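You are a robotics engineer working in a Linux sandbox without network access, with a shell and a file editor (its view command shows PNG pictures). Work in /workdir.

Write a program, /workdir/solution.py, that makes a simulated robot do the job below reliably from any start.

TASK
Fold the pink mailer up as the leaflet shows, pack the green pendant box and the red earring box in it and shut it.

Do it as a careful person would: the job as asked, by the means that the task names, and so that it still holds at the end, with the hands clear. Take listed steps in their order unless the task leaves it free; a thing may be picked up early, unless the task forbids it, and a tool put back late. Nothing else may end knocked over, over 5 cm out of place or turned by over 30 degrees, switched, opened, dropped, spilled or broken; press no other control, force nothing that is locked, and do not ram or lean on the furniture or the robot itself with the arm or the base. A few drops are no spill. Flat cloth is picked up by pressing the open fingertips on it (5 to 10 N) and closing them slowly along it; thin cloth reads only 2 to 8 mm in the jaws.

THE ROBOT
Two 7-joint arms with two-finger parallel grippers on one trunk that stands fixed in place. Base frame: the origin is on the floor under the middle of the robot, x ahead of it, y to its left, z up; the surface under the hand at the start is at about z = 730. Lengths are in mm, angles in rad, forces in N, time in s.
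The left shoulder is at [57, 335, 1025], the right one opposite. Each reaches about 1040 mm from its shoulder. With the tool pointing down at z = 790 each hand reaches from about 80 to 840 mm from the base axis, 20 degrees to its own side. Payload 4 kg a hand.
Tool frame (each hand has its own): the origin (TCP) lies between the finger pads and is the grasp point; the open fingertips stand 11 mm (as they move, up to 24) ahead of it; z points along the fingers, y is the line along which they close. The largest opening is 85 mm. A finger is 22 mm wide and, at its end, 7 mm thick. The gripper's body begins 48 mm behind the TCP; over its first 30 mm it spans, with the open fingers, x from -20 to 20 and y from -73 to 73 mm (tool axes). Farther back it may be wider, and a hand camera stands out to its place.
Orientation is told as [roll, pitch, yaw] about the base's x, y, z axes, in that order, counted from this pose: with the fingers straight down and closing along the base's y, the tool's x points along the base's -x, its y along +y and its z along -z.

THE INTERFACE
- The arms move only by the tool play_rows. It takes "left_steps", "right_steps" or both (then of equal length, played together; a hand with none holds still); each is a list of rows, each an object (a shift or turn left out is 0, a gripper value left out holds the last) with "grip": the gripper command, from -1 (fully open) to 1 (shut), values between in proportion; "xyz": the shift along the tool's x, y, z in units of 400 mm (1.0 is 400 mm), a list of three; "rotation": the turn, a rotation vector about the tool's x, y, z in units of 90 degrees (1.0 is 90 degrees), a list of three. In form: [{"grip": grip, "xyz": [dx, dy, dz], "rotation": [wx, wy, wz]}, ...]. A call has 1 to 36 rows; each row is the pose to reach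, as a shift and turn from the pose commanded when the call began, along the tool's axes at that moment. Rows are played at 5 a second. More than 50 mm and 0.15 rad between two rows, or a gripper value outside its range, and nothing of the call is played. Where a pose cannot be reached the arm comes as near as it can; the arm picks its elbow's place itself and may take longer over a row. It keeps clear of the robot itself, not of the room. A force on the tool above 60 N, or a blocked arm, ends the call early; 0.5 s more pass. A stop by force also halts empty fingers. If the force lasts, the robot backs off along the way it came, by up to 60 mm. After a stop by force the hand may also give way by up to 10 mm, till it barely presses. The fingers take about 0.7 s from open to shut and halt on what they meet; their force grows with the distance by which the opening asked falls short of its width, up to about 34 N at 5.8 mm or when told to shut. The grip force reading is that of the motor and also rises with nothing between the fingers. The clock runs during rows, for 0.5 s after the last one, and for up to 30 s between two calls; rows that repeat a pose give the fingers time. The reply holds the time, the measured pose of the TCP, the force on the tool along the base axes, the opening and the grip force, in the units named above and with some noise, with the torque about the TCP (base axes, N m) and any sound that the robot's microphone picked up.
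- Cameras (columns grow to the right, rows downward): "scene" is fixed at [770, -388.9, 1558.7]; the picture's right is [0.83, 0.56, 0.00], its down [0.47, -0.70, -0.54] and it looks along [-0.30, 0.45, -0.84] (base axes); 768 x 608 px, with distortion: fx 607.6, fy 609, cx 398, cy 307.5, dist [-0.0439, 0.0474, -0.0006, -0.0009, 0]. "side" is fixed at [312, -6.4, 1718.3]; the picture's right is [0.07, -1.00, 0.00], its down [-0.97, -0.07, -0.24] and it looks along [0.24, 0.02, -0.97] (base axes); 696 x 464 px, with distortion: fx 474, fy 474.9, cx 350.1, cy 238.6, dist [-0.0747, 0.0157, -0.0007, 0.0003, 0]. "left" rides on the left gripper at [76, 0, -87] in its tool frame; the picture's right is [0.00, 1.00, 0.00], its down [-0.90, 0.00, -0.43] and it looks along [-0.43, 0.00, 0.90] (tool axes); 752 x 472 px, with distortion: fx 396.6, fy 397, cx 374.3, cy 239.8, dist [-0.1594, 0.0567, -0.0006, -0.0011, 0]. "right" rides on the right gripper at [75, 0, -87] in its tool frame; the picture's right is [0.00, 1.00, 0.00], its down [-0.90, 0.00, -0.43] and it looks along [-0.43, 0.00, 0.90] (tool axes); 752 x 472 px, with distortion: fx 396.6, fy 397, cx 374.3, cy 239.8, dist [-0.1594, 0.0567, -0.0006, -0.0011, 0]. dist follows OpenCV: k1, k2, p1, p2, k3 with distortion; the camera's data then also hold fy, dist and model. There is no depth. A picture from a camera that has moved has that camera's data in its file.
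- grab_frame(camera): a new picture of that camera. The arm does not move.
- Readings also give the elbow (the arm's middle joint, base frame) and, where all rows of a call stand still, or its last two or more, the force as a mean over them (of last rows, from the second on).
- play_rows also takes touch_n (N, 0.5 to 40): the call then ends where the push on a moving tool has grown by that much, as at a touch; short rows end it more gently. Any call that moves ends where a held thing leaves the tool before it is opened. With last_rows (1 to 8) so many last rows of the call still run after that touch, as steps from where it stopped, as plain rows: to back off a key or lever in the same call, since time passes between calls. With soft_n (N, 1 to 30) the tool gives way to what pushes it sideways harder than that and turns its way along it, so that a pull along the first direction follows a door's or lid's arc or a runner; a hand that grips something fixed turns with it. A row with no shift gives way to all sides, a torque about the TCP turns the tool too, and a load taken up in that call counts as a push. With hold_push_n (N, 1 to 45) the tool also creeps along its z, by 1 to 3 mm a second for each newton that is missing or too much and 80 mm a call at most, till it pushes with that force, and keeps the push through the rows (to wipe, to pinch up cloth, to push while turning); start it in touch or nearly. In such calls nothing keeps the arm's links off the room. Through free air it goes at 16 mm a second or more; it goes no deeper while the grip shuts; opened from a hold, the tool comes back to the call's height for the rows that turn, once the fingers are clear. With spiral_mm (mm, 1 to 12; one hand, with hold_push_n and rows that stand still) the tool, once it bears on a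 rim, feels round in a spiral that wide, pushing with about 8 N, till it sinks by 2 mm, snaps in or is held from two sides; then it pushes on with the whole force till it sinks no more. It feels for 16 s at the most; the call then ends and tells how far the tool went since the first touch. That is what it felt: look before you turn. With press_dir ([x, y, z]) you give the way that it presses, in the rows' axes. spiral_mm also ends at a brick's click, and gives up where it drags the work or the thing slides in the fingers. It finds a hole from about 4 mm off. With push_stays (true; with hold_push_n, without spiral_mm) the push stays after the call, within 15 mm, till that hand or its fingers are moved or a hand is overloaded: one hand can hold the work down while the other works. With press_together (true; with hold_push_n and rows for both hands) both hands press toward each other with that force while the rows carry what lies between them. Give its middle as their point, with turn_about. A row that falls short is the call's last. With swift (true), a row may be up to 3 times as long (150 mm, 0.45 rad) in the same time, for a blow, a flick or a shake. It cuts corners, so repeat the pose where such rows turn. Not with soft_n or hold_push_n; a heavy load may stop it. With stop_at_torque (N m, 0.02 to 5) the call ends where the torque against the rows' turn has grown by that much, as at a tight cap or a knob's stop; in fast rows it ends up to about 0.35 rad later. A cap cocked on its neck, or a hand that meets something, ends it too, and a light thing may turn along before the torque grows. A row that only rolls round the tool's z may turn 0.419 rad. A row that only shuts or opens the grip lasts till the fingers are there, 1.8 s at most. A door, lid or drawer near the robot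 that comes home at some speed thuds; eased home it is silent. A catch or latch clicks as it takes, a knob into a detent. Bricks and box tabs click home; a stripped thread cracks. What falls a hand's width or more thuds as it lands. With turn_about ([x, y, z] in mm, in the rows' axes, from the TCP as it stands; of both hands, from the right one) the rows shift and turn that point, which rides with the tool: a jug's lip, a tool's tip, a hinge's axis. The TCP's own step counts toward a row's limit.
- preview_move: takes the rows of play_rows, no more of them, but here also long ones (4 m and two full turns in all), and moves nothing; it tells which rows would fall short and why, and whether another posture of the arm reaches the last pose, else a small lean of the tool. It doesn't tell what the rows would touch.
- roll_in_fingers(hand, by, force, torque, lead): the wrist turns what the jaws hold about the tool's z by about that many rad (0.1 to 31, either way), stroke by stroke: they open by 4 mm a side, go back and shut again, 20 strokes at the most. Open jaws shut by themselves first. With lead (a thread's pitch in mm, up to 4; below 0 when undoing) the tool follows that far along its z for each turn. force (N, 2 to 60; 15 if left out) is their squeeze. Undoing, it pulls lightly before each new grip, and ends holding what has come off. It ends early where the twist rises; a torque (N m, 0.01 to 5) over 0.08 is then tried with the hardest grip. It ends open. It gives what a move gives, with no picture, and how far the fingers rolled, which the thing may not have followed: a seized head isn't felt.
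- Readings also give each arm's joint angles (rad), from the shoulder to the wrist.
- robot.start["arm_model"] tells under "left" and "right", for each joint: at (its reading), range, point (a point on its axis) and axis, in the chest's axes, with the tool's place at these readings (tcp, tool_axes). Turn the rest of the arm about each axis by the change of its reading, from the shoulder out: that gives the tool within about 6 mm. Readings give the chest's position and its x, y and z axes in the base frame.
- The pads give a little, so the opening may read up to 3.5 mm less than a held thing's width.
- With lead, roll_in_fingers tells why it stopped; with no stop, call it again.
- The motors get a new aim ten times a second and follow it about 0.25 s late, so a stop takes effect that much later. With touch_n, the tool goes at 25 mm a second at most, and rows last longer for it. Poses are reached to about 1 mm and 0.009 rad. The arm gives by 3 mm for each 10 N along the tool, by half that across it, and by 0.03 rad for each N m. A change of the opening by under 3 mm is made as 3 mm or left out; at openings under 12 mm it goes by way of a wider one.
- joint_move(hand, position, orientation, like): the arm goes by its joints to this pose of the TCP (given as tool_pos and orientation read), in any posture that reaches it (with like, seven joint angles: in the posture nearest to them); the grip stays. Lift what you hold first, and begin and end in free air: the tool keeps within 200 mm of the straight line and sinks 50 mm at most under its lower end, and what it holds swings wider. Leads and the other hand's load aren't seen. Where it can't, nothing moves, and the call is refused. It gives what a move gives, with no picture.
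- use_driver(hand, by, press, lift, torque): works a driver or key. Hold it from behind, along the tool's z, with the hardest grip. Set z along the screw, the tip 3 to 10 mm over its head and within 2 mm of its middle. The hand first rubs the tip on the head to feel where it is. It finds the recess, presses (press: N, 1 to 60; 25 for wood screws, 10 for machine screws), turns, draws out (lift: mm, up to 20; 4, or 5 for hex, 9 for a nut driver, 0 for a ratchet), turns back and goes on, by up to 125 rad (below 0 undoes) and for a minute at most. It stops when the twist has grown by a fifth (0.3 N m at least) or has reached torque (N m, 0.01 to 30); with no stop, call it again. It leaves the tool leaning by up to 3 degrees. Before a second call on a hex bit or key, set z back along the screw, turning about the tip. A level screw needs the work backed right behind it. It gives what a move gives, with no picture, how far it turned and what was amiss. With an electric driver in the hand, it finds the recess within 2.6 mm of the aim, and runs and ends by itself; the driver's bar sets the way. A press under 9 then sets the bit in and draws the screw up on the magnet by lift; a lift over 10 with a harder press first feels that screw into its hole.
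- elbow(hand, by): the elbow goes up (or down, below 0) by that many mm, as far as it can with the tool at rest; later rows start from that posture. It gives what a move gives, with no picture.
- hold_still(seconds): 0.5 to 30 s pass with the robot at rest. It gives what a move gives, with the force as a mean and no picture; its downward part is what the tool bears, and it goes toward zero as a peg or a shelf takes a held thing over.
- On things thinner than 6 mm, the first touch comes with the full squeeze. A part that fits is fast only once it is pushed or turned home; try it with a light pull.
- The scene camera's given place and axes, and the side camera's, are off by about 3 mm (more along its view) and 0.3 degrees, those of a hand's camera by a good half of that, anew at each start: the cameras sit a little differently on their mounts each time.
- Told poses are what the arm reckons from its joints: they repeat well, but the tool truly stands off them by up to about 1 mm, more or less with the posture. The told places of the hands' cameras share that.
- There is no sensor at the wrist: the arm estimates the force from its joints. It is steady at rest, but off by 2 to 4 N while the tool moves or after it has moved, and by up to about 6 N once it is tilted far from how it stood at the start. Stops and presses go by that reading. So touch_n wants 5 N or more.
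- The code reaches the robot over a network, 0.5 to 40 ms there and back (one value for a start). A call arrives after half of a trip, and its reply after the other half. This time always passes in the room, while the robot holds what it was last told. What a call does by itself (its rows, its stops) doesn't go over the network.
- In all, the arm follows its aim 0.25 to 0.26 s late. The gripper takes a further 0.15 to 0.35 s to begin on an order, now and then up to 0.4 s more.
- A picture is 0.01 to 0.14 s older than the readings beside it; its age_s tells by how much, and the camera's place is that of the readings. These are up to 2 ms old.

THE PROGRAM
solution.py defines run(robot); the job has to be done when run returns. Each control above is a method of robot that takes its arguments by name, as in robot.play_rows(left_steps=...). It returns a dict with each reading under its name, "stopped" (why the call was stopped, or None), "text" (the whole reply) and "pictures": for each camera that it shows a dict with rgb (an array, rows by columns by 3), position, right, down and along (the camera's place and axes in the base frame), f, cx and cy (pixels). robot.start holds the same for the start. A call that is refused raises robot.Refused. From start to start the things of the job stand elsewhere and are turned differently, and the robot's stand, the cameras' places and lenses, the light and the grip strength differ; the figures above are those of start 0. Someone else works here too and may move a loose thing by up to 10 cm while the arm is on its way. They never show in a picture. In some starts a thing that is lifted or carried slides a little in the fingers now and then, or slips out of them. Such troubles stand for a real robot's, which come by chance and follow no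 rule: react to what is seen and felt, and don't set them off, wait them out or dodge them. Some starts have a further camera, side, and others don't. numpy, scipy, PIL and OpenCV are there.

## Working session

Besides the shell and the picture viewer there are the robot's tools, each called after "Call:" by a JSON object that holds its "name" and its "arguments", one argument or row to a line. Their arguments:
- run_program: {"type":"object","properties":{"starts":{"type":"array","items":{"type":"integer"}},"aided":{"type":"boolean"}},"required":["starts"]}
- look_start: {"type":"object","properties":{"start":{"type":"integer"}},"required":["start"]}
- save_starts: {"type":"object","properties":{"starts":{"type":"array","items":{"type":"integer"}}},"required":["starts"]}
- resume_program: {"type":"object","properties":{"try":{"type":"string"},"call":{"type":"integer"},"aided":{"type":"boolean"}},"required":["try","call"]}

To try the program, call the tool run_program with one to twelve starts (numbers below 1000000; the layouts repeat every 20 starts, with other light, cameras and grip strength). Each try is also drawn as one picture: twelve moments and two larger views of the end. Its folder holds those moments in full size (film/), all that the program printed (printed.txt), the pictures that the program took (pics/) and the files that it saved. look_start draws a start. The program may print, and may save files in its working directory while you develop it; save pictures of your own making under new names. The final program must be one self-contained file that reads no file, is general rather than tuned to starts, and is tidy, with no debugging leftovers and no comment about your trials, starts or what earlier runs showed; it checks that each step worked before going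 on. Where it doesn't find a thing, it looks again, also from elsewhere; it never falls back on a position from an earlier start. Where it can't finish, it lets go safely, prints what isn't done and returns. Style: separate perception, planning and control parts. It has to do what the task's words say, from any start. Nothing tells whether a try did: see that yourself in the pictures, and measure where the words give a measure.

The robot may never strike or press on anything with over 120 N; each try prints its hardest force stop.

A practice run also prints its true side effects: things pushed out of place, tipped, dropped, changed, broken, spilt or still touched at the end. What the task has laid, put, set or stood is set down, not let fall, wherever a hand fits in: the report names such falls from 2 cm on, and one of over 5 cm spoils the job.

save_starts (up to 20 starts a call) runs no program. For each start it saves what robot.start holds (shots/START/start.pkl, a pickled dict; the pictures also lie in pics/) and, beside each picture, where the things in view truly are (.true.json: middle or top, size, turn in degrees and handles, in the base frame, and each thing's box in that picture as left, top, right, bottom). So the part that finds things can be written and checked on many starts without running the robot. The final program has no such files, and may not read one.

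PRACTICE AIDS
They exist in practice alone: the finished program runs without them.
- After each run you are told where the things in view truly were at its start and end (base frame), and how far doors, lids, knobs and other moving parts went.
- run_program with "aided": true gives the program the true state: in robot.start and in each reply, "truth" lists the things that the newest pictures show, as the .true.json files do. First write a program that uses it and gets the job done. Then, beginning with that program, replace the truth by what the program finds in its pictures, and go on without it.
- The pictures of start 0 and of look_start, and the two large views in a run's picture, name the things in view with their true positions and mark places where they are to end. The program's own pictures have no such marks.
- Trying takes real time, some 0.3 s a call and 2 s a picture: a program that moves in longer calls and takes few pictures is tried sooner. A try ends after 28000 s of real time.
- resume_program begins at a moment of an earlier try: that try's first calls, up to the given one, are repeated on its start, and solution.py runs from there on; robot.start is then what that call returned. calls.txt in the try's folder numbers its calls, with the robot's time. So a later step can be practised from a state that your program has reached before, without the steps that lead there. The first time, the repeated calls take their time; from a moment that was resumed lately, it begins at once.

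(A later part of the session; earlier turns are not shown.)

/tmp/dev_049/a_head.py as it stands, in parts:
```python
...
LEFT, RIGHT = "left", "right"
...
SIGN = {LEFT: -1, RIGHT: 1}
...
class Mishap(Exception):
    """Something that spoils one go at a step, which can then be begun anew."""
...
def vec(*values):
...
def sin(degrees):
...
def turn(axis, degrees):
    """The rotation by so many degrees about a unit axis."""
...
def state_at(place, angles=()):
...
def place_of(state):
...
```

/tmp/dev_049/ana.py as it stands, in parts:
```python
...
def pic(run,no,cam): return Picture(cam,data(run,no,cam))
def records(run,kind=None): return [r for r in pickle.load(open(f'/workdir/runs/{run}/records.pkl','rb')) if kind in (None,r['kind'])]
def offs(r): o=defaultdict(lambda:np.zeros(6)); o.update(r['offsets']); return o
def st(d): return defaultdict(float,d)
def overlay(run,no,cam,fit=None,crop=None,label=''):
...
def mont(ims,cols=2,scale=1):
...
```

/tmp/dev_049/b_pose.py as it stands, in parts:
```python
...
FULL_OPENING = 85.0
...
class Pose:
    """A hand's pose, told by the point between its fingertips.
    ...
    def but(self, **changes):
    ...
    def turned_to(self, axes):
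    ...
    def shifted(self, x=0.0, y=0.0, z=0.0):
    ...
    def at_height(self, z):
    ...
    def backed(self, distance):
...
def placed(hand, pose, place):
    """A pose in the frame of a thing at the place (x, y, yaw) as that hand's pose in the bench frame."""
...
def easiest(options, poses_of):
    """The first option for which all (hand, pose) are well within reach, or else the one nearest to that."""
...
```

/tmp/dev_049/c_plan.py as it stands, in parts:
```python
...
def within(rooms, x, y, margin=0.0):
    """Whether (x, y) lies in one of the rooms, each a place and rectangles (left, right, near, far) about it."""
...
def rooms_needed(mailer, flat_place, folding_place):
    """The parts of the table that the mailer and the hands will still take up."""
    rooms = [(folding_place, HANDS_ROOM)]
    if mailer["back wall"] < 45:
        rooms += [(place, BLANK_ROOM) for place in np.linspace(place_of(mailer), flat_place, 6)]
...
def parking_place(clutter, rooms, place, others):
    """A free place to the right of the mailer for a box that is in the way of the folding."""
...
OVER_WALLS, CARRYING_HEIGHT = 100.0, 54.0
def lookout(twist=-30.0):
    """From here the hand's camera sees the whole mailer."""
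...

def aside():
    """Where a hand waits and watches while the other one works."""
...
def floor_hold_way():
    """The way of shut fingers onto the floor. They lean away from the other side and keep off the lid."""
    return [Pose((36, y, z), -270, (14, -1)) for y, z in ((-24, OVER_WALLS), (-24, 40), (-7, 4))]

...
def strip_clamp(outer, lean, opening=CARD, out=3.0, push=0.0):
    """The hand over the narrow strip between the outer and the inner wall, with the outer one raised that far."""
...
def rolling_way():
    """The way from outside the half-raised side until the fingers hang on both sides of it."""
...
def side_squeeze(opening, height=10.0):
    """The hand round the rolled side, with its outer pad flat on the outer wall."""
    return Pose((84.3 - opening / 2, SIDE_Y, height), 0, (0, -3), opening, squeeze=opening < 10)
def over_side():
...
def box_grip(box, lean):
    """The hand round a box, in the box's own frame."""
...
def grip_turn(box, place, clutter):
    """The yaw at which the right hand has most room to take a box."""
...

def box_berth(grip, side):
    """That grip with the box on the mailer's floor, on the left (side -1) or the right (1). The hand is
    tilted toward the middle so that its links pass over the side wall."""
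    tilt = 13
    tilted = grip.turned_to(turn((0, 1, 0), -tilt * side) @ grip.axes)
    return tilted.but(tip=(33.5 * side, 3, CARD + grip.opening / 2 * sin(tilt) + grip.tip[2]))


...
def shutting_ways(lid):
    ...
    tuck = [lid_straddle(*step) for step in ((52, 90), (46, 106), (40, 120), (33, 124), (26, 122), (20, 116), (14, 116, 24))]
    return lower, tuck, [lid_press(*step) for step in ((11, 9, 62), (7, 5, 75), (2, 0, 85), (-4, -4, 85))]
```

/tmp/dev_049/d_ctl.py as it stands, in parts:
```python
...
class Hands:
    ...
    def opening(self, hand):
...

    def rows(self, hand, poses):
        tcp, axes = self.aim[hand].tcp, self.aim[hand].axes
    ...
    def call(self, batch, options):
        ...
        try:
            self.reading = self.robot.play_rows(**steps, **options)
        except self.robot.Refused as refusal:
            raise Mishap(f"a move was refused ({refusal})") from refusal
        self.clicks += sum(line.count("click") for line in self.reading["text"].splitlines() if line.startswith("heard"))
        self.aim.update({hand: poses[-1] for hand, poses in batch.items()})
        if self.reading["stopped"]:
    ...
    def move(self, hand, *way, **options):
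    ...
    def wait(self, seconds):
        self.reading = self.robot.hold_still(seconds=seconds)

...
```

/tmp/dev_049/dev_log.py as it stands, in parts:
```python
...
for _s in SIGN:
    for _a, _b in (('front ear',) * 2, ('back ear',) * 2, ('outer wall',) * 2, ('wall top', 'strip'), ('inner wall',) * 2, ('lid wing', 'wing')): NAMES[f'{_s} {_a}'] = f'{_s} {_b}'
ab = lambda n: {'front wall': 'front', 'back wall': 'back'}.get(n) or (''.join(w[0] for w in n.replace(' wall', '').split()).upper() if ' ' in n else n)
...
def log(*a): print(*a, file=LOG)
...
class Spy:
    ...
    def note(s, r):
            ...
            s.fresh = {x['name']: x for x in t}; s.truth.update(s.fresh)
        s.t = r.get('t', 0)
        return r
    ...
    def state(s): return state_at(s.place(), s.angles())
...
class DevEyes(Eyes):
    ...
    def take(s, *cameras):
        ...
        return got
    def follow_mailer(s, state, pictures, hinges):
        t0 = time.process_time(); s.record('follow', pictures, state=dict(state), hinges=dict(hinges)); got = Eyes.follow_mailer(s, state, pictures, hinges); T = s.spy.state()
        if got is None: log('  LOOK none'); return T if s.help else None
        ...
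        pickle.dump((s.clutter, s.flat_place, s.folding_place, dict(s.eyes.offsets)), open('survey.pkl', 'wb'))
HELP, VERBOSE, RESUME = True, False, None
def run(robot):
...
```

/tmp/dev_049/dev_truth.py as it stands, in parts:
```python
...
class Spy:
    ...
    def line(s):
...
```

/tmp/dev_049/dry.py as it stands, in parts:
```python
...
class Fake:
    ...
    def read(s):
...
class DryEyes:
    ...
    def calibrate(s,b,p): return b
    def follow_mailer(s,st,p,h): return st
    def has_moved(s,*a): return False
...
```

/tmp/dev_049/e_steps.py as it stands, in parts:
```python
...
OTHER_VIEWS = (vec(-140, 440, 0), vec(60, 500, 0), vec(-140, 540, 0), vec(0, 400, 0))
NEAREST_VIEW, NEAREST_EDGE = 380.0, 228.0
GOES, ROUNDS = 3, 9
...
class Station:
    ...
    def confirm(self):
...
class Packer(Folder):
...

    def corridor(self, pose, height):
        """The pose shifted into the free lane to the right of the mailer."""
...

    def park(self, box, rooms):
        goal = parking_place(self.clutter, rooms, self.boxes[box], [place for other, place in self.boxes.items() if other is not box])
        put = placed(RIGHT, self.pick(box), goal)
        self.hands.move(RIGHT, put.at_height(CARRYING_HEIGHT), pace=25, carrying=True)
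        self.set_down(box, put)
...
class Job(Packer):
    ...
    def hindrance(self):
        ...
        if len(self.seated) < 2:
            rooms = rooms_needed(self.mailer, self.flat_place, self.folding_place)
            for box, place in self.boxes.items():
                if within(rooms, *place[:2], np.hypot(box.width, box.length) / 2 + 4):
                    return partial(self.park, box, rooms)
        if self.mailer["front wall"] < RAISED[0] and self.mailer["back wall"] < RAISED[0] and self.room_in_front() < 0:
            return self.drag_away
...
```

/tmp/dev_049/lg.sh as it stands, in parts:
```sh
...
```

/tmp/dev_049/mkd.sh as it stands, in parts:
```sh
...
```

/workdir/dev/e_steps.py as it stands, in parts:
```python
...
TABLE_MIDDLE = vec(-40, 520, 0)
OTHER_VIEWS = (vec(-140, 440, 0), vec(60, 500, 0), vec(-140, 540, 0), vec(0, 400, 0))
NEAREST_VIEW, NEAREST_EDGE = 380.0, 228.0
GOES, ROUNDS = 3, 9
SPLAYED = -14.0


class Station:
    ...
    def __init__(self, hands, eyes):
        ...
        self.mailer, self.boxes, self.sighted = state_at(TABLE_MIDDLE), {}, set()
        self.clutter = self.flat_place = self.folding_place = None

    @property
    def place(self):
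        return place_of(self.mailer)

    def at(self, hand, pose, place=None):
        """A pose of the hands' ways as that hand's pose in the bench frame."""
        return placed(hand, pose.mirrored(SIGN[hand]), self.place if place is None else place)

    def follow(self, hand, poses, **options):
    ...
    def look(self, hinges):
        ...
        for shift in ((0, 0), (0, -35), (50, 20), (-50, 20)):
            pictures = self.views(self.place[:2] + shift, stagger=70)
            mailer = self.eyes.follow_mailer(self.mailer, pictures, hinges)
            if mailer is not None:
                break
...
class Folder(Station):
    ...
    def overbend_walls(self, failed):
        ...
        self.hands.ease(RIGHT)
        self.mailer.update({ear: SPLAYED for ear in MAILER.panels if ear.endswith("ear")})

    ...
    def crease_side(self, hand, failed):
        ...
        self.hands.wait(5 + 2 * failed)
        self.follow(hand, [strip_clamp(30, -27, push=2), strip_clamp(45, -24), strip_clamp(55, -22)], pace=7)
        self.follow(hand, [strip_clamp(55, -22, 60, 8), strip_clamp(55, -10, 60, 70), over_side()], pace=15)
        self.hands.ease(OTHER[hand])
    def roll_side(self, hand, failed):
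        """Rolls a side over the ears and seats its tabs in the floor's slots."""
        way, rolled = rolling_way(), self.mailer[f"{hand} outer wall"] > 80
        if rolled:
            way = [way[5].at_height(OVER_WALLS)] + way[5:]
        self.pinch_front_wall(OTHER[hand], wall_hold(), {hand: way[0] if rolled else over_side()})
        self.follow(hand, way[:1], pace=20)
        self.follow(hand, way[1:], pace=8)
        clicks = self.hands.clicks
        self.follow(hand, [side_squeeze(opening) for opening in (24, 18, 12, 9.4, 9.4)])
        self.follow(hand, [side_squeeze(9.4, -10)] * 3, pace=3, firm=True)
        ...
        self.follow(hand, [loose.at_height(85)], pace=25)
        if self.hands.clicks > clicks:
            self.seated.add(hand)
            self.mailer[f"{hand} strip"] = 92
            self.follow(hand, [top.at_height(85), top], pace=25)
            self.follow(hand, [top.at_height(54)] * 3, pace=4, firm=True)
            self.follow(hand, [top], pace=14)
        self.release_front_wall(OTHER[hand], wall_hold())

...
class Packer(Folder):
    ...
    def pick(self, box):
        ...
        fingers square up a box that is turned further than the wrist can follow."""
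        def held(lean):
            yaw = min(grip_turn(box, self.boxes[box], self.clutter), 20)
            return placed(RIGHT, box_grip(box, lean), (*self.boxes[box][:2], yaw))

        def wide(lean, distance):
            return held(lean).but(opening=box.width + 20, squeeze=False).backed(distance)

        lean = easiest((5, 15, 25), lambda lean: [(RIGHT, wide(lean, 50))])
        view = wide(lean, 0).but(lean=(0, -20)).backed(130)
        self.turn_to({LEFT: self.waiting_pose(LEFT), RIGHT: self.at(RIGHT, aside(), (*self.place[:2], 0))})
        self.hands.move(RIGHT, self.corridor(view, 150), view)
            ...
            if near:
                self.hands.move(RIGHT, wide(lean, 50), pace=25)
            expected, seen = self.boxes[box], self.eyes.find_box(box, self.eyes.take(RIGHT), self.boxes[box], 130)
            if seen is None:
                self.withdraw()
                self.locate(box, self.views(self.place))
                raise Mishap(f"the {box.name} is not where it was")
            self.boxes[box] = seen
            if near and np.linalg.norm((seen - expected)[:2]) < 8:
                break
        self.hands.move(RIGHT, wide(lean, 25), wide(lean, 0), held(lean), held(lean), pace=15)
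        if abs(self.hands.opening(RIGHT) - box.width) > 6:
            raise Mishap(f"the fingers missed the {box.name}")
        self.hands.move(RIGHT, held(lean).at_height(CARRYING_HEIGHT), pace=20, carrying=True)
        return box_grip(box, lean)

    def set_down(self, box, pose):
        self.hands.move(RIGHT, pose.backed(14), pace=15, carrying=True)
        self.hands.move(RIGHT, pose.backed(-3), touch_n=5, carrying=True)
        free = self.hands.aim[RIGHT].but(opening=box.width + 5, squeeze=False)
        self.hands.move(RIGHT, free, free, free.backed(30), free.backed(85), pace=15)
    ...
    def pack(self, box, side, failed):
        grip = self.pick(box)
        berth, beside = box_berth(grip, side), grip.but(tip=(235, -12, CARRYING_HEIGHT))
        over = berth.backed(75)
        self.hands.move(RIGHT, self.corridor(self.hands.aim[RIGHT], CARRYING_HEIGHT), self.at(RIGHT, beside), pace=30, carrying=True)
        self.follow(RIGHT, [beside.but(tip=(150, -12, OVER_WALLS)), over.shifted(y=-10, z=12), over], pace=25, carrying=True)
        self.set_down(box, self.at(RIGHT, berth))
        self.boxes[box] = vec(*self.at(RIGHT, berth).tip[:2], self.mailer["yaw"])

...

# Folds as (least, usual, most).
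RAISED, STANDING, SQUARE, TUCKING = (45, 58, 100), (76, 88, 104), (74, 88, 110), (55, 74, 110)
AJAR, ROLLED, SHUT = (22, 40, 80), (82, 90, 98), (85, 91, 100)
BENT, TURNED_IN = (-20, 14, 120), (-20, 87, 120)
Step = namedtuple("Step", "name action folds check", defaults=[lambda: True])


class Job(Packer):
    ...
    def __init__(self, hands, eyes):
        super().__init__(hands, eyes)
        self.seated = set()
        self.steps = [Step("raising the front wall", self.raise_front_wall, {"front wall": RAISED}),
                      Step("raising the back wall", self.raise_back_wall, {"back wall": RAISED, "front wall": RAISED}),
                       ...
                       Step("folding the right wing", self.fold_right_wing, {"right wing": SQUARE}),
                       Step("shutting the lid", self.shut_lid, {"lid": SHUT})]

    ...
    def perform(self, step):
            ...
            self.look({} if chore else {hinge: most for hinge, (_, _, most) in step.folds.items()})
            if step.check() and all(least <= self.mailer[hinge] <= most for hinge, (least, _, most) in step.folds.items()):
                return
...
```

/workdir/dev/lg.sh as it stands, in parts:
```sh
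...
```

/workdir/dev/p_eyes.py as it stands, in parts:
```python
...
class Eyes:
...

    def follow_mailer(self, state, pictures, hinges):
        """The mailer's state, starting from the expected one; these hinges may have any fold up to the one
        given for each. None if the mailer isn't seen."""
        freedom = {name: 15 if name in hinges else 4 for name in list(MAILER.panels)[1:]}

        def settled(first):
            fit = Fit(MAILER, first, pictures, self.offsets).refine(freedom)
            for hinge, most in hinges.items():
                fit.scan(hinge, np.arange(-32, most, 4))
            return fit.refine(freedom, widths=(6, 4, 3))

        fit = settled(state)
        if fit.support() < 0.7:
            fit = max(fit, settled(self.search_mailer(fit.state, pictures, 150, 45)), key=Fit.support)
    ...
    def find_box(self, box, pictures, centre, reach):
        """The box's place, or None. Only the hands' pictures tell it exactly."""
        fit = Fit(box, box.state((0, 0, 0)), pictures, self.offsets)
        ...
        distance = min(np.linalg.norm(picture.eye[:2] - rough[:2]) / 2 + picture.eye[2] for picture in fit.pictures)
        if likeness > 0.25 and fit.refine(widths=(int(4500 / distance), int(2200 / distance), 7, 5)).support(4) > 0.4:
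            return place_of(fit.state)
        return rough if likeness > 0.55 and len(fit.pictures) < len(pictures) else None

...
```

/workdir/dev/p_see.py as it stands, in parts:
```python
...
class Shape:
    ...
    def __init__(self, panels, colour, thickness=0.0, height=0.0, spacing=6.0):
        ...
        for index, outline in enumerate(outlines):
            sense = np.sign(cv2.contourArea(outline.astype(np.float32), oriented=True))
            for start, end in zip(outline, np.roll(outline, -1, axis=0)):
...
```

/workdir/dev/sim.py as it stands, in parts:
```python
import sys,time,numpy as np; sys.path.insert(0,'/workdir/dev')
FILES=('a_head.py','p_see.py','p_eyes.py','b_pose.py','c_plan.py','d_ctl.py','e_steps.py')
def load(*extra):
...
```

```bash
cd /workdir/dev; for s in 7 18; do awk '/shutting the lid/{f=1} f' ../runs/049_start$s/log.txt | grep -v "BOX\|CONF" | sed 's/|j[-0-9,]*\]/]/g; s/shut_lid:[0-9]*//' | cut -c1-150 | tail -n +4; done; cat > c8.py <<'E'
from ana import *
ims=[]
for run,n in (('049_start2',254),('049_start8',302),('049_start2',360)):
    r=[r for r in records(run,'follow') if r['n']==n][0]; P=[pic(run,*p) for p in r['pics']]
    class R: start={'pictures':{}}
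    e=Eyes(R); e.offsets=offs(r); T=st(r['truth']); print(place_of(st(r['state']))-place_of(T),{k:round(v-T[k]) for k,v in r['state'].items() if abs(v-T[k])>3})
    f=Fit(MAILER,T,P,e.offsets); print(f.support())
    ims+=[overlay(run,*p,f,crop=(150,20,600,302)) for p in r['pics']]
mont(ims,2,.8)
E
python3 c8.py
```

```text
#296 t617  R[9,-1,151|0,1,2|w49] back=91 flap=90 lid=19 @p-107,398,0 @g-139,399,0 z13 @r-72,401,89 z14
#297 t619  L[1,70,36|3,1,-1|w0] 
#298 t621  R[9,-11,131|-1,1,3|w49] flap=97 lid=31
#299 t623  R[9,-9,115|-0,-2,4|w48] flap=112 lid=37
#300 t624  R[8,-5,104|-1,-4,5|w48] flap=124 lid=41
#301 t625  R[8,-7,94|-2,-2,5|w48] flap=128 lid=49
#302 t626  R[9,-9,85|-2,0,3|w48] lid=57
#303 t627  R[8,-13,78|1,-1,2|w48] lid=64 @p-106,395,-1 @g-138,396,-1 z13 @r-69,397,89 z14
#304 t628  R[8,-16,78|1,-4,5|w48] flap=123 lid=68 @p-106,398,-1 @g-139,399,-1 z13 @r-69,400,88 z14
#305 t629  R[8,-24,76|0,-2,4|w63] flap=103 lid=72
#306 t630  R[8,-31,74|1,-0,4|w75] flap=101 lid=77
#307 t631  R[9,-36,73|-0,-1,3|w85] flap=97 lid=82
#308 t632  R[9,-35,70|1,-1,3|w85] flap=91 lid=89
#309 t638 /wait L[-1,70,37|4,1,-1|w0] R[9,-35,70|1,-1,3|w85] 
#310 t640  R[8,-36,127|-0,-2,-1|w85] 
#311 t643  L[-102,93,136|3,1,-1|w0] 
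#312 t648 look:1081/views L[-125,-93,292|2,1,-3|w85] R[127,-18,292|-1,-3,0|w85] 
  LOOK err 2.0,0.3,-0.5 sup 0.96 lid=105/89 flap=75/90 0.2s
#309 t639  R[8,-2,151|0,1,1|w49] back=91 flap=91 lid=19 @p-110,394,1 @g-145,394,1 z13 @r-77,394,91 z14
#310 t642  L[-3,70,36|3,3,-1|w0] 
#311 t644  R[7,-10,131|-0,1,4|w49] flap=98 lid=30
#312 t646  R[7,-8,115|-2,0,3|w46] flap=115 lid=37
#313 t647  R[8,-5,103|-1,-2,7|w48] flap=125 lid=41
#314 t648  R[8,-7,94|-1,-3,6|w48] flap=128 lid=49
#315 t649  R[8,-9,85|-1,1,2|w48] lid=58
#316 t650  R[7,-13,78|-0,-1,2|w48] lid=65 @p-108,391,0 @g-144,391,1 z13 @r-73,390,91 z14
#317 t652  R[7,-15,78|-1,-2,1|w48] flap=126 lid=68 @r-73,392,91 z14 STOP stopped in row 2 (right hand): the held thing left the tool; the commanded 
#318 t652  R[7,-15,77|1,-4,5|w49] lid=70 @g-145,393,1 z13
#319 t653  R[7,-22,73|0,0,4|w62] flap=100 lid=76 @p-109,393,0 @r-74,394,91 z14
#320 t655  R[8,-30,72|-0,1,4|w76] flap=98 lid=80
#321 t656  R[8,-35,71|1,1,4|w85] flap=94 lid=86
#322 t657  R[8,-34,69|0,1,6|w85] flap=88 lid=91
#323 t662 /wait L[-4,69,36|1,3,-1|w0] R[8,-33,69|0,1,6|w85] 
#324 t664  R[8,-35,127|-1,-1,-2|w85] 
#325 t666  L[-105,91,136|-1,3,-1|w0] 
#326 t672 look:1081/views L[-129,-90,292|2,1,-2|w85] R[126,-19,291|-1,1,1|w85] 
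  LOOK err -0.8,-1.5,0.2 sup 0.96 lid=105/91 flap=75/88 0.2s
[-0.26366784  3.69241585 -0.2804769 ] {'y': 4}
0.88335603
[ 1.60150017 -0.40283856 -0.63804816] {'left inner wall': 6, 'left wing': -6, 'right inner wall': -6}
0.906578
[ 1.91592811 -0.31695079  1.44032116] {'front wall': 3, 'flap': -14, 'right inner wall': -3}
0.83789766
written
```

View /workdir/view/z.png

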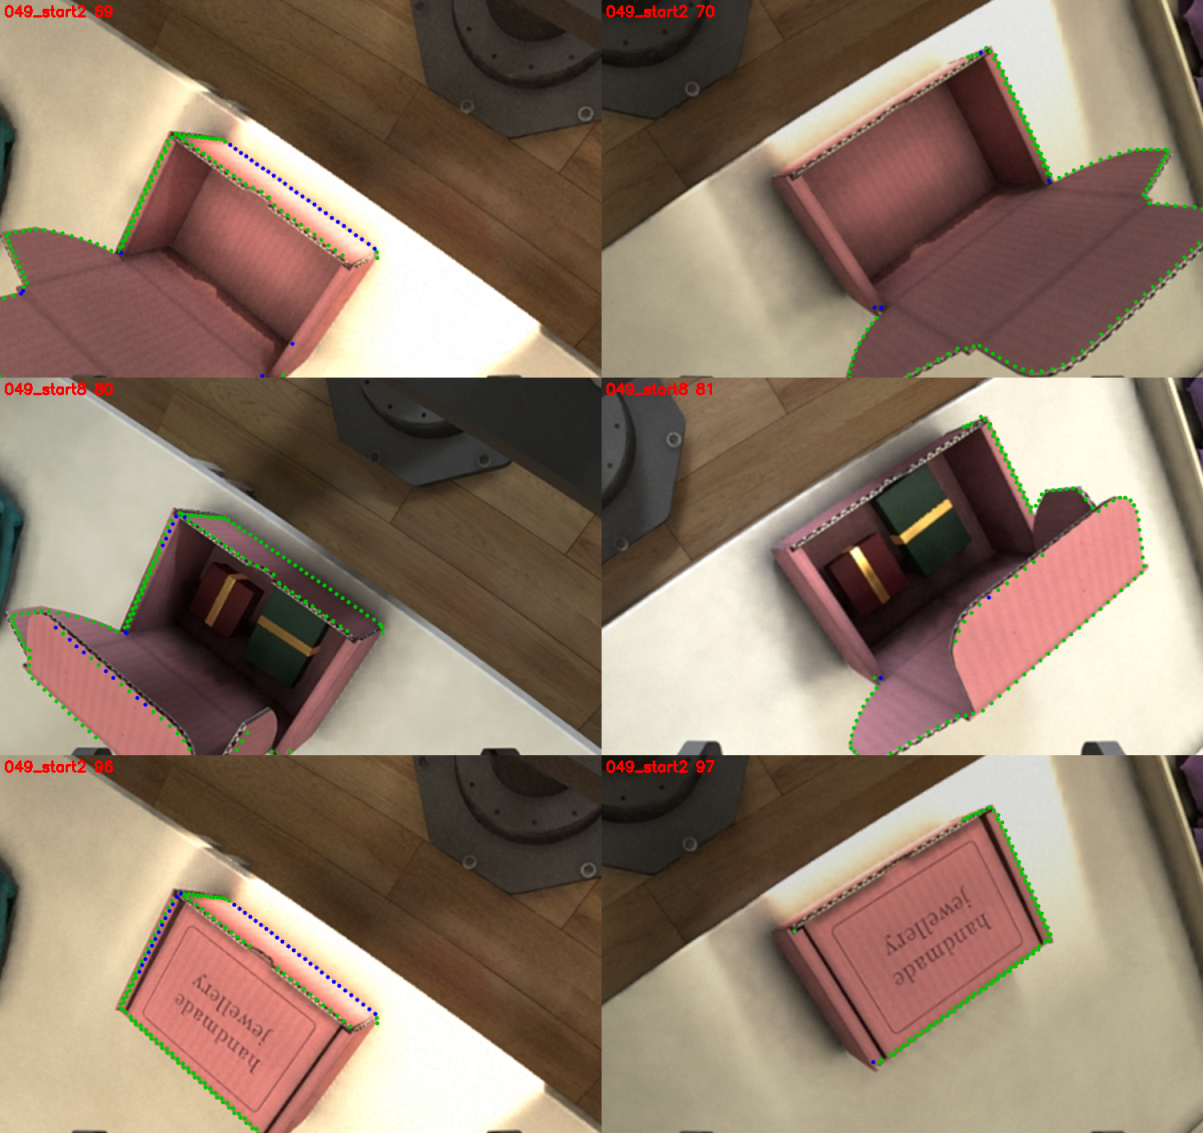

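```bash
cd /workdir/dev; awk '/packing the green/{f=1} f' ../runs/049_start2/log.txt | sed 's/|j[-0-9,]*\]/]/g' | cut -c1-150 | head -12; for s in 8 18 7 2; do awk '/packing the red/{f=1} f' ../runs/049_start$s/log.txt | grep BOX | tr '\n' ' ' | sed 's/  BOX//g'; echo; done; python3 c5.py 049_start2 | tail -8
```

```text
===== packing the green pendant box
#255 t519 pack:1418/turn_to L[-241,-13,269|-0,-2,-1|w85] R[240,-25,269|1,-1,1|w85] 
#256 t523 pack:1418/pick R[428,149,128|3,1,0|w69] 
  BOX gre None
#258 t523 pack:1418/back_out L[-240,-13,269|-2,-1,-2|w85] 
#259 t524 pack:1418/back_out L[-240,-13,269|-2,-1,-2|w85] 
#260 t525 pack:1418/back_out R[428,150,127|2,0,-1|w69] 
#261 t527 pack:1418/back_out R[428,126,194|3,0,0|w69] 
#262 t531 pack:1418/views L[-127,-23,291|-0,-0,0|w85] R[127,-24,291|1,-0,1|w85] 
  BOX gre 2.1,1.6,-1.3
#265 t532 withdraw:1122/back_out L[-128,-23,291|-2,-0,-0|w85] 
#266 t533 withdraw:1122/back_out L[-128,-23,291|-1,-1,-0|w85] 
 red 0.7,1.4,-1.1  red 1.3,0.4,-0.4  gre 3.5,0.8,-1.4  red -1.6,1.1,-1.4  gre 3.8,0.9,-1.4  red 6.2,3.6,-1.8  gre 3.6,0.6,-0.9  red 6.1,2.9,-2.3  gre None  red None 
 red -0.9,-0.1,-0.0  red 0.4,-0.4,0.2  gre -2.5,-1.6,-0.0  red -1.8,0.7,-4.2  gre -1.2,-1.7,0.3  red -2.5,4.1,2.1  gre -1.0,-1.0,0.2  red -1.4,4.2,1.1  gre None  red None 
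 red 0.2,-0.1,-0.1  red 1.1,-1.2,0.1  gre 1.4,0.2,-0.5  red -1.3,1.4,-1.4  gre 1.7,0.6,-0.7  red 4.3,4.2,-1.8  gre 1.3,0.5,0.2  red -1.4,3.9,1.1  gre None  red None 
 red 1.2,2.0,-0.1  red 1.6,1.6,-0.1  gre 1.3,1.5,-0.6  red 2.3,2.4,-3.7  gre 1.0,0.7,0.1  red -1.9,3.1,0.5  gre 1.2,1.2,0.1  red 5.6,3.9,-1.9  gre None  red None 
049_start2 10 red like 0.86 [-1.  0.  3.] [0.2 2.5 0. ]
049_start2 12 red like 0.87 [0. 3. 3.] [ 0.7  1.3 -0.1]
049_start2 257 gre like 0.41 [276. -67. -11.] None
049_start2 274 gre like 0.87 [ 2.  2. -1.] [0.5 1.4 0.5]
049_start2 276 gre like 0.90 [ 1.  1. -1.] [0.5 0.9 0.3]
049_start2 289 red like 0.85 [ 2. -0.  0.] [ 1.2  2.  -0.1]
049_start2 291 red like 0.91 [1. 2. 0.] [ 1.6  1.6 -0.1]
written
```

```bash
cd /workdir/dev; cat > c9.py <<'E'
from ana import *
B={b.name:b for b in (GREEN_BOX,RED_BOX)}; rows=[]
for run in sys.argv[1:]:
    for r in records(run,'box'):
        box=B[r['box']]; P=[pic(run,*p) for p in r['pics']]; T=r['boxes'][box.name]
        fit=Fit(box,box.state((0,0,0)),P,offs(r)); like=fit.search(*box.probes(),r['centre'],r['reach'],range(-90,90,10),4); rough=place_of(fit.state); fit.pictures=[p for p in P if p.camera in SIGN]
        d=min(np.linalg.norm(p.eye[:2]-rough[:2])/2+p.eye[2] for p in fit.pictures); fit.refine(widths=(int(4500/d),int(2200/d),7,5)); err=np.linalg.norm((place_of(fit.state)-T)[:2])
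        ins=np.linalg.norm(T[:2]-[r['truth']['x'],r['truth']['y']])<60
        rows.append((run,r['n'],box.name[:3],len(P),ins,like,fit.support(4),len(fit.strengths()),err))
import itertools
for key,g in itertools.groupby(sorted(rows,key=lambda r:(r[2],r[3],r[4],r[8]>12)),key=lambda r:(r[2],r[3],r[4],r[8]>12)):
    g=list(g); a=np.array([r[5:] for r in g]); print(key,len(g),'like',np.percentile(a[:,0],[0,10,50,100]).round(2),'sup',np.percentile(a[:,1],[0,10,50,100]).round(2),'n',np.percentile(a[:,2],[0,50]))
    if key[3]: print('    ',[(r[0][4:],r[1],round(r[5],2),round(r[6],2)) for r in sorted(g,key=lambda r:-r[5])[:4]].__str__().replace('np.float32','').replace('np.float64',''))
E
python3 c9.py 049_start{8,18,7,2,0} 048_start{4,10,11}
```

```text
('gre', 1, np.False_, np.False_) 13 like [0.74 0.83 0.87 0.9 ] sup [0.92 0.93 0.94 0.96] n [53. 67.]
('gre', 1, np.False_, np.True_) 1 like [0.41 0.41 0.41 0.41] sup [0.25 0.25 0.25 0.25] n [79. 79.]
     [('start2', 257, (0.41), (0.25))]
('gre', 2, np.False_, np.False_) 61 like [0.4  0.44 0.75 0.88] sup [0.45 0.48 0.76 0.96] n [ 98. 151.]
('gre', 2, np.False_, np.True_) 18 like [0.32 0.33 0.38 0.55] sup [0.14 0.17 0.26 0.57] n [ 75. 129.]
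     [('start10', 113, (0.55), (0.31)), ('start0', 148, (0.51), (0.39)), ('start2', 254, (0.42), (0.53)), ('start2', 238, (0.41), (0.57))]
('gre', 2, np.True_, np.False_) 16 like [0.53 0.56 0.63 0.7 ] sup [0.66 0.67 0.72 0.8 ] n [198. 201.]
('gre', 2, np.True_, np.True_) 4 like [0.   0.   0.   0.01] sup [0. 0. 0. 0.] n [73. 74.]
     [('start8', 344, (0.01), (0.0)), ('start7', 314, (0.0), (0.0)), ('start2', 360, (0.0), (0.0)), ('start18', 328, (0.0), (0.0))]
('gre', 8, np.False_, np.False_) 8 like [0.72 0.74 0.79 0.88] sup [0.93 0.93 0.94 0.97] n [206.  308.5]
('red', 1, np.False_, np.False_) 30 like [0.68 0.81 0.85 0.91] sup [0.77 0.84 0.86 0.88] n [49. 54.]
('red', 2, np.False_, np.False_) 82 like [0.43 0.46 0.71 0.81] sup [0.53 0.58 0.83 0.88] n [ 62. 113.]
('red', 2, np.False_, np.True_) 3 like [0.66 0.67 0.68 0.68] sup [0.21 0.22 0.24 0.24] n [62. 62.]
     [('start2', 192, (0.68), (0.24)), ('start2', 286, (0.68), (0.24)), ('start2', 173, (0.66), (0.21))]
('red', 2, np.True_, np.False_) 12 like [0.59 0.67 0.77 0.85] sup [0.65 0.71 0.79 0.9 ] n [146.  158.5]
('red', 2, np.True_, np.True_) 4 like [0.05 0.05 0.08 0.09] sup [0.   0.01 0.07 0.34] n [154.  155.5]
     [('start8', 344, (0.09), (0.03)), ('start18', 328, (0.08), (0.34)), ('start2', 360, (0.07), (0.11)), ('start7', 314, (0.05), (0.0))]
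('red', 8, np.False_, np.False_) 8 like [0.65 0.66 0.72 0.78] sup [0.81 0.82 0.85 0.88] n [268. 284.]
```

```bash
cd /workdir/dev; python3 - <<'E'
def edit(f,*pairs):
    s=open(f).read()
    for a,b in pairs:
        assert s.count(a)==1,(f,a,s.count(a)); s=s.replace(a,b)
    open(f,'w').write(s)
edit('p_eyes.py',
('''    def follow_mailer(self, state, pictures, hinges):
        """The mailer's state, starting from the expected one; these hinges may have any fold up to the one
        given for each. None if the mailer isn't seen."""
        freedom = {name: 15 if name in hinges else 4 for name in list(MAILER.panels)[1:]}

        def settled(first):
            fit = Fit(MAILER, first, pictures, self.offsets).refine(freedom)
            for hinge, most in hinges.items():
                fit.scan(hinge, np.arange(-32, most, 4))
            return fit.refine(freedom, widths=(6, 4, 3))

        fit = settled(state)
''','''    def follow_mailer(self, state, pictures, hinges, locked):
        """The mailer's state, starting from the expected one. These hinges may have any fold up to the one
        given for each, and the locked ones have just the one given. None if the mailer isn't seen."""
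        freedom = {name: 15 if name in hinges else 4 for name in list(MAILER.panels)[1:] if name in hinges or name not in locked}

        def settled(first):
            fit = Fit(MAILER, first, pictures, self.offsets).refine({name: min(5, size) for name, size in freedom.items()})
            for hinge, most in hinges.items():
                fit.scan(hinge, np.arange(most, -34, -4))
            fit.refine(freedom, widths=(6, 4, 3))
            fit.state.update({hinge: min(fit.state[hinge], most) for hinge, most in hinges.items()})
            return fit

        fit = settled(state_at(place_of(state), {**state, **locked}))
'''),
('''        """The box's place, or None. Only the hands' pictures tell it exactly."""''',
 '''        """The box's place, or None. Only the hands' pictures tell it exactly. At the centre, where it is
        expected, the box may be half hidden."""'''),
('''        if likeness > 0.25 and fit.refine(widths=(int(4500 / distance), int(2200 / distance), 7, 5)).support(4) > 0.4:
''','''        fit.refine(widths=(int(4500 / distance), int(2200 / distance), 7, 5))
        if likeness * fit.support(4) > (0.15 if np.linalg.norm((place_of(fit.state) - centre)[:2]) < 18 else 0.3):
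'''))
edit('d_ctl.py',
('''            self.reading = self.robot.play_rows(**steps, **options)
''','''            self.note(self.robot.play_rows(**steps, **options))
'''),
('''        self.clicks += sum(line.count("click") for line in self.reading["text"].splitlines() if line.startswith("heard"))
''',''),
('''    def rows(self, hand, poses):''','''    def note(self, reply):
        self.reading = reply
        self.clicks += sum(line.count("click") for line in reply["text"].splitlines() if line.startswith("heard"))

    def rows(self, hand, poses):'''),
('''self.reading = self.robot.hold_still(seconds=seconds)''','''self.note(self.robot.hold_still(seconds=seconds))'''))
edit('c_plan.py',
('''def aside():''','''def low_lookout():
    """From here a lid that is not quite down shows over the far side's top."""
    return Pose((200, -10, 150), -30, (55, -1), FULL_OPENING)


def aside():'''),
('''Pose((36, y, z), -270, (14, -1))''','''Pose((34, y, z), -270, (17, -1))'''),
('''(2, 0, 85), (-4, -4, 85))]''','''(2, 0, 85), (-7, -4, 85))]'''),
('''def box_berth(grip, side):
    """That grip with the box on the mailer's floor, on the left (side -1) or the right (1). The hand is
    tilted toward the middle so that its links pass over the side wall."""
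    tilt = 13
    tilted = grip.turned_to(turn((0, 1, 0), -tilt * side) @ grip.axes)
    return tilted.but(tip=(33.5 * side, 3, CARD + grip.opening / 2 * sin(tilt) + grip.tip[2]))
''','''def packing_way(grip, side):
    """That grip's way from beside the mailer to its floor, on the left (side -1) or the right (1). The hand
    is tilted toward the middle so that its links pass over the side wall."""
    tilt = 13
    tilted = grip.turned_to(turn((0, 1, 0), -tilt * side) @ grip.axes)
    berth = tilted.but(tip=(33.5 * side, 3, CARD + grip.opening / 2 * sin(tilt) + grip.tip[2]))
    over = berth.shifted(-17 * side, -4, 73)
    return [grip.but(tip=(235, -12, CARRYING_HEIGHT)), grip.but(tip=(150, -12, OVER_WALLS)), over.shifted(y=-10, z=12), over, berth]
'''))
edit('e_steps.py',
('''OTHER_VIEWS = (vec(-140, 440, 0), vec(60, 500, 0), vec(-140, 540, 0), vec(0, 400, 0))''',
 '''OTHER_VIEWS = (vec(60, 560, 0), vec(-140, 440, 0), vec(180, 500, 0), vec(-140, 560, 0), vec(0, 400, 0))'''),
('''SPLAYED = -14.0
''','''
# Folds as (least, usual, most).
RAISED, STANDING, SQUARE, TUCKING = (45, 58, 100), (76, 88, 100), (72, 88, 104), (55, 74, 92)
AJAR, ROLLED, SHUT = (22, 40, 80), (74, 90, 91), (85, 91, 92)
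BENT, TURNED_IN, SPLAYED = (-90, 14, 120), (-90, 87, 120), (-90, -14, 10)
'''),
('''# Folds as (least, usual, most).
RAISED, STANDING, SQUARE, TUCKING = (45, 58, 100), (76, 88, 104), (74, 88, 110), (55, 74, 110)
AJAR, ROLLED, SHUT = (22, 40, 80), (82, 90, 98), (85, 91, 100)
BENT, TURNED_IN = (-20, 14, 120), (-20, 87, 120)
Step =''','''Step ='''),
('''{ear: SPLAYED for''','''{ear: SPLAYED[1] for'''),
('''        self.clutter = self.flat_place = self.folding_place = None
''','''        self.clutter = self.flat_place = self.folding_place = None
        self.seated, self.clicks_before = set(), {}
'''),
('''        self.seated = set()
        self.steps''','''        self.steps'''),
('''    def at(self, hand, pose, place=None):''','''    @property
    def locked(self):
        """The folds that the seated sides fix."""
        folds = {"outer wall": 89.6, "strip": 93.0, "inner wall": 86.5, "front ear": 89.5, "back ear": 89.5}
        locked = {f"{side} {name}": fold for side in self.seated for name, fold in folds.items()}
        return {**locked, "front wall": 89.5, "back wall": 89.5} if len(self.seated) == 2 else locked

    def at(self, hand, pose, place=None):'''),
('''            pictures = self.views(self.place[:2] + shift, stagger=70)
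            mailer = self.eyes.follow_mailer(self.mailer, pictures, hinges)
''','''            pictures = self.views(self.place[:2] + shift, low_lookout() if "lid" in hinges else lookout(), stagger=70)
            mailer = self.eyes.follow_mailer(self.mailer, pictures, hinges, self.locked)
'''),
('''[strip_clamp(30, -27, push=2), strip_clamp(45, -24), strip_clamp(55, -22)], pace=7)
        self.follow(hand, [strip_clamp(55, -22, 60, 8), strip_clamp(55, -10, 60, 70), over_side()], pace=15)''',
'''[strip_clamp(30, -25, push=2), strip_clamp(42, -20), strip_clamp(50, -16)], pace=7)
        self.follow(hand, [strip_clamp(50, -16, 60, 8), strip_clamp(50, -8, 60, 70), over_side()], pace=15)'''),
('''        way, rolled = rolling_way(), self.mailer[f"{hand} outer wall"] > 80
        if rolled:
            way = [way[5].at_height(OVER_WALLS)] + way[5:]
''','''        way, rolled = rolling_way(), self.mailer[f"{hand} outer wall"] > ROLLED[0]
        if rolled:
            way = [way[5].at_height(OVER_WALLS)] + way[5:]
        else:
            self.seated.discard(hand)
            self.clicks_before[hand] = self.hands.clicks
        clicks = self.clicks_before.setdefault(hand, self.hands.clicks)
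'''),
('''        clicks = self.hands.clicks
        self.follow(hand, [side_squeeze(opening)''','''        self.follow(hand, [side_squeeze(opening)'''),
('''        if self.hands.clicks > clicks:
            self.seated.add(hand)
            self.mailer[f"{hand} strip"] = 92
            self.follow(hand, [top.at_height(85), top], pace=25)
            self.follow(hand, [top.at_height(54)] * 3, pace=4, firm=True)
            self.follow(hand, [top], pace=14)
''','''        self.mailer[f"{hand} strip"] = 75
        if rolled or self.hands.clicks > clicks:
            self.follow(hand, [top.at_height(85), top], pace=25)
            self.follow(hand, [top.at_height(54)] * 3, pace=4, firm=True)
            self.follow(hand, [top], pace=14)
            if self.hands.clicks > clicks:
                self.seated.add(hand)
'''),
('''        def held(lean):
            yaw = min(grip_turn(box, self.boxes[box], self.clutter), 20)
            return placed(RIGHT, box_grip(box, lean), (*self.boxes[box][:2], yaw))

        def wide(lean, distance):
            return held(lean).but(opening=box.width + 20, squeeze=False).backed(distance)

        lean = easiest((5, 15, 25), lambda lean: [(RIGHT, wide(lean, 50))])
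        view = wide(lean, 0).but(lean=(0, -20)).backed(130)
''','''        def grips():
            place = (*self.boxes[box][:2], min(grip_turn(box, self.boxes[box], self.clutter), 20))
            lean = easiest((5, 15, 25, 35), lambda lean: [(RIGHT, placed(RIGHT, box_grip(box, lean), place).backed(50))])
            held = placed(RIGHT, box_grip(box, lean), place)
            return box_grip(box, lean), held, held.but(opening=box.width + 20, squeeze=False)

        _, _, wide = grips()
        view = wide.but(lean=(0, -25)).backed(130)
'''),
('''                self.hands.move(RIGHT, wide(lean, 50), pace=25)
''','''                self.hands.move(RIGHT, wide.backed(55), pace=25)
'''),
('''                self.withdraw()
                self.locate(box, self.views(self.place))
                raise Mishap(f"the {box.name} is not where it was")
            self.boxes[box] = seen
            if near and np.linalg.norm((seen - expected)[:2]) < 8:
                break
        self.hands.move(RIGHT, wide(lean, 25), wide(lean, 0), held(lean), held(lean), pace=15)
        if abs(self.hands.opening(RIGHT) - box.width) > 6:
            raise Mishap(f"the fingers missed the {box.name}")
        self.hands.move(RIGHT, held(lean).at_height(CARRYING_HEIGHT), pace=20, carrying=True)
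        return box_grip(box, lean)

    def set_down(self, box, pose):
        self.hands.move(RIGHT, pose.backed(14), pace=15, carrying=True)
''','''                self.withdraw()
                self.locate(box, self.views(self.place) + self.eyes.take(*self.eyes.fixed))
                raise Mishap(f"the {box.name} is not where it was")
            self.boxes[box] = seen
            grip, held, wide = grips()
            if near and np.linalg.norm((seen - expected)[:2]) < 8:
                break
        self.hands.move(RIGHT, wide.backed(25), wide, held, held, pace=15)
        if abs(self.hands.opening(RIGHT) - box.width) > 6:
            raise Mishap(f"the fingers missed the {box.name}")
        self.hands.move(RIGHT, held.at_height(CARRYING_HEIGHT), pace=20, carrying=True)
        return grip

    def set_down(self, box, pose):
        self.hands.move(RIGHT, pose.backed(14), pace=15, carrying=True)
'''),
('''        grip = self.pick(box)
        berth, beside = box_berth(grip, side), grip.but(tip=(235, -12, CARRYING_HEIGHT))
        over = berth.backed(75)
        self.hands.move(RIGHT, self.corridor(self.hands.aim[RIGHT], CARRYING_HEIGHT), self.at(RIGHT, beside), pace=30, carrying=True)
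        self.follow(RIGHT, [beside.but(tip=(150, -12, OVER_WALLS)), over.shifted(y=-10, z=12), over], pace=25, carrying=True)
        self.set_down(box, self.at(RIGHT, berth))
''','''        beside, *way, berth = packing_way(self.pick(box), side)
        self.hands.move(RIGHT, self.corridor(self.hands.aim[RIGHT], CARRYING_HEIGHT), self.at(RIGHT, beside), pace=30, carrying=True)
        self.confirm()
        self.follow(RIGHT, way, pace=25, carrying=True)
        self.set_down(box, self.at(RIGHT, berth))
'''),
('''all(least <= self.mailer[hinge] <= most for hinge, (least, _, most) in step.folds.items())''','''all(self.mailer[hinge] >= least for hinge, (least, _, _) in step.folds.items())'''),
('''{"lid": SHUT})]''','''{"lid": SHUT, "flap": TUCKED})]'''),
('''AJAR, ROLLED, SHUT = (22, 40, 80), (74, 90, 91), (85, 91, 92)''','''AJAR, ROLLED, SHUT, TUCKED = (22, 40, 80), (74, 90, 91), (85, 91, 92), (55, 88, 92)'''))
edit('dev_log.py',
("def follow_mailer(s, state, pictures, hinges):","def follow_mailer(s, state, pictures, hinges, locked):"),
("hinges=dict(hinges)); got = Eyes.follow_mailer(s, state, pictures, hinges)","hinges=dict(hinges), locked=dict(locked)); got = Eyes.follow_mailer(s, state, pictures, hinges, locked)"),
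("HELP, VERBOSE, RESUME = True,","HELP, VERBOSE, RESUME = False,"),
("        s.t = r.get('t', 0)","        s.t = r.get('t', getattr(s, 't', 0))"))
edit('dry.py',("def follow_mailer(s,st,p,h)","def follow_mailer(s,st,p,h,l)"))
E
cat > c10.py <<'E'
from ana import *
class R: start={'pictures':{}}
ab=lambda n:{'front wall':'front','back wall':'back'}.get(n) or (''.join(w[0] for w in n.replace(' wall','').split()).upper() if ' ' in n else n)
F={"outer wall":89.6,"strip":93.,"inner wall":86.5,"front ear":89.5,"back ear":89.5}; MOST={'lid':92,'flap':92,'wing':104,'ear':104}
for run in sys.argv[1:]:
    e=Eyes(R); out=[]
    for r in records(run,'follow'):
        T=st(r['truth']); S=[s for s in SIGN if T[s+' strip']>88 and T[s+' outer wall']>88]
        if not S: continue
        L=r.get('locked') or {**{f'{s} {n}':v for s in S for n,v in F.items()},**({'front wall':89.5,'back wall':89.5} if len(S)==2 else {})}
        H={h:(91 if 'outer' in h and m>85 else MOST.get(h.split()[-1],m)) for h,m in r['hinges'].items()}
        e.offsets=offs(r); got=e.follow_mailer(st(r['state']),[pic(run,*p) for p in r['pics']],H,L)
        out.append(f"{r['n']}:"+','.join(f'{v:.1f}' for v in place_of(got)-place_of(T))+''.join(f' {ab(h)}={got[h]:.0f}/{T[h]:.0f}' for h in H if abs(got[h]-T[h])>3))
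    print(run,' | '.join(out))
E
python3 c10.py 049_start{8,18,7,2}; python3 c4.py 049_start{2,0,8} | cut -c1-200
```

```text
049_start8 190:1.3,0.1,0.2 LI=92/86 | 219:0.6,-1.1,-0.5 RI=16/13 | 238:1.4,-1.6,-0.2 RI=92/86 | 254:1.7,-1.2,-0.0 | 269:2.0,-0.4,-0.9 | 284:2.5,-0.1,0.1 | 302:3.2,-0.0,-0.3 | 321:3.1,-0.8,-0.4 RW=94/89 | 344:3.4,-1.4,-0.3
049_start18 190:-0.0,-1.5,0.6 LI=94/86 | 217:-1.7,-1.3,0.2 | 237:-2.2,-0.4,0.1 RI=94/86 | 253:-1.4,-0.8,0.3 | 268:-2.2,-0.7,0.1 | 286:-1.2,-1.3,0.2 | 304:-0.9,-0.4,-0.1 | 328:-2.4,-0.8,0.1
049_start7 176:1.4,-0.1,-0.5 LI=93/86 | 203:1.6,-0.5,-0.3 | 223:1.7,1.2,-0.5 RI=93/86 | 238:1.6,0.1,-0.4 | 254:1.4,-0.1,-0.4 | 272:1.7,-0.5,0.1 | 291:1.1,-0.4,0.1 | 314:1.1,0.3,-0.6
049_start2 192:1.0,0.7,-0.5 LI=93/86 | 219:0.0,0.3,-0.5 | 238:0.5,1.7,-0.4 RI=93/86 | 254:0.5,1.9,-0.4 RI=93/87 | 271:0.9,1.4,-0.4 | 286:0.6,1.7,-0.4 | 301:0.5,2.1,-0.5 | 319:1.2,2.1,-0.5 | 337:-0.1,0.9,-0.4 RW=90/93 | 360:3.3,-0.4,0.2
start2 238 ('gre', 2) [216.  34.]; start2 254 ('gre', 2) [215.  34.]; start8 243 ('gre', 1) [5. 0.]; 
 ('gre', 8) 3 none 0 [[1.1, 0.1], [1.5, 0.2], [1.6, 0.2]]
 ('red', 8) 3 none 0 [[1.5, 0.2], [1.6, 0.7], [1.6, 0.8]]
 ('red', 1) 12 none 0 [[1.5, 0.4], [2.4, 0.8], [2.6, 1.1]]
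 ('gre', 2) 44 none 11 [[1.3, 0.5], [3.6, 2.2], [215.7, 34.4]]
 ('red', 2) 43 none 5 [[3.4, 0.6], [6.9, 2.0], [7.5, 10.8]]
 ('gre', 1) 8 none 1 [[2.0, 0.3], [3.2, 0.6], [4.7, 0.7]]
```

```bash
cd /workdir/dev; python3 - <<'E'
def edit(f,*pairs):
    s=open(f).read()
    for a,b in pairs:
        assert s.count(a)==1,(f,a,s.count(a)); s=s.replace(a,b)
    open(f,'w').write(s)
edit('e_steps.py',
('''    def park(self, box, rooms):
        goal = parking_place(self.clutter, rooms, self.boxes[box], [place for other, place in self.boxes.items() if other is not box])
        put = placed(RIGHT, self.pick(box), goal)
''','''    def park(self, box, grip=None):
        """Puts a box where it is out of the way and within easy reach."""
        grip = grip or self.pick(box)
        others = [place for other, place in self.boxes.items() if other is not box]
        goal = parking_place(self.clutter, self.rooms(), self.boxes[box], others)
        put = placed(RIGHT, grip, goal)
'''),
('''        beside, *way, berth = packing_way(self.pick(box), side)
''','''        grip = self.pick(box)
        if np.linalg.norm(grip.lean) > MOST_PACKING_LEAN:
            self.park(box, grip)
            grip = self.pick(box)
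        beside, *way, berth = packing_way(grip, side)
'''),
('''    def corridor(self, pose, height):''','''    def rooms(self):
        return rooms_needed(self.mailer, self.flat_place, self.folding_place)

    def corridor(self, pose, height):'''),
('''            rooms = rooms_needed(self.mailer, self.flat_place, self.folding_place)
            for box, place in self.boxes.items():
                if within(rooms, *place[:2], np.hypot(box.width, box.length) / 2 + 4):
                    return partial(self.park, box, rooms)
''','''            for box, place in self.boxes.items():
                if within(self.rooms(), *place[:2], np.hypot(box.width, box.length) / 2 + 4):
                    return partial(self.park, box)
'''),
('''NEAREST_VIEW, NEAREST_EDGE = 380.0, 228.0''','''NEAREST_VIEW, NEAREST_EDGE, MOST_PACKING_LEAN = 380.0, 228.0, 20.0'''))
E
python3 dry.py 2 8 19 2>&1 | sed "s/array(//g; s/[()']//g" | cut -c1-170 | grep -v " j[0-9] "; ./mkd.sh dev_log.py; cat > sm.sh <<'E'
#!/bin/bash
# summary of runs: anything odd
for r in "$@"; do echo "--- $r"; L=/workdir/runs/$r/log.txt
grep -E "=====|LOOK|CONFIRM True|out of reach|STOP" $L | grep -v "left the tool\|as much as" | sed 's/ [0-9.]*s$//; s/|j[-0-9,]*\]/]/g; s/approached as far as the arm can//' | awk '/=====/{name=$2" "$4" "$5; k=0; next} /LOOK/{k++; split($3,e,","); odd=(k>1||e[1]>3||e[1]<-3||e[2]>3||e[2]<-3||e[3]>1.5||e[3]<-1.5||$5<0.75); for(i=6;i<=NF;i++){split($i,a,"[=/]"); d=a[2]-a[3]; if((d>9||d<-9)&&a[1]!~/I$/) odd=1}; if(odd){$1="";$2="";print "  "name" ("k"):"$0}; next} {print "  "name": "substr($0,1,230)}'; done
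E
chmod +x sm.sh
```

```text
2 [-44. 532.   5.] A [-14. 416.] B [-26. 446.] t571 n199 [red, [322., 740.], pinch_front_wall, None, pinch_front_wall, None, pinch_front_wall, None]
     l IK 5 [44.28 crease_side:1317, 37.97 crease_side:1321, 55.03 fold_right_wing:1373/hold_down:1140]
8 [-283.  495.   -7.] A [-224.  380.] B [-224.  392.] t554 n188 [pinch_front_wall, None, pinch_front_wall, None, pinch_front_wall, None]
     l IK 5 [1.42 look:1107/views:1071, 10.92 overbend_walls:1271, 1.14 overbend_walls:1272/push_round:1170]
     r IK 1 [375.99 fold_ears:1284/approach:1136/turn_to:1128]
19 [-264.  361.  -21.] A [-224.  380.] B [-224.  392.] t605 n215 [gre, [ -8., 620.], red, [ 82., 632.], pinch_front_wall, None, pinch_front_wall, None, pinch_front_wall, 
     l IK 3 [10.71 overbend_walls:1271, 9.51 fold_right_wing:1373/hold_down:1140, 9.57 fold_right_wing:1377/ease:989]
     r IK 1 [375.87 fold_ears:1284/approach:1136/turn_to:1128]
ok
```

```bash
cd /workdir/dev
rm -rf /tmp/dev_050; cp -r /workdir/dev /tmp/dev_050
```

```text
(no output)
```

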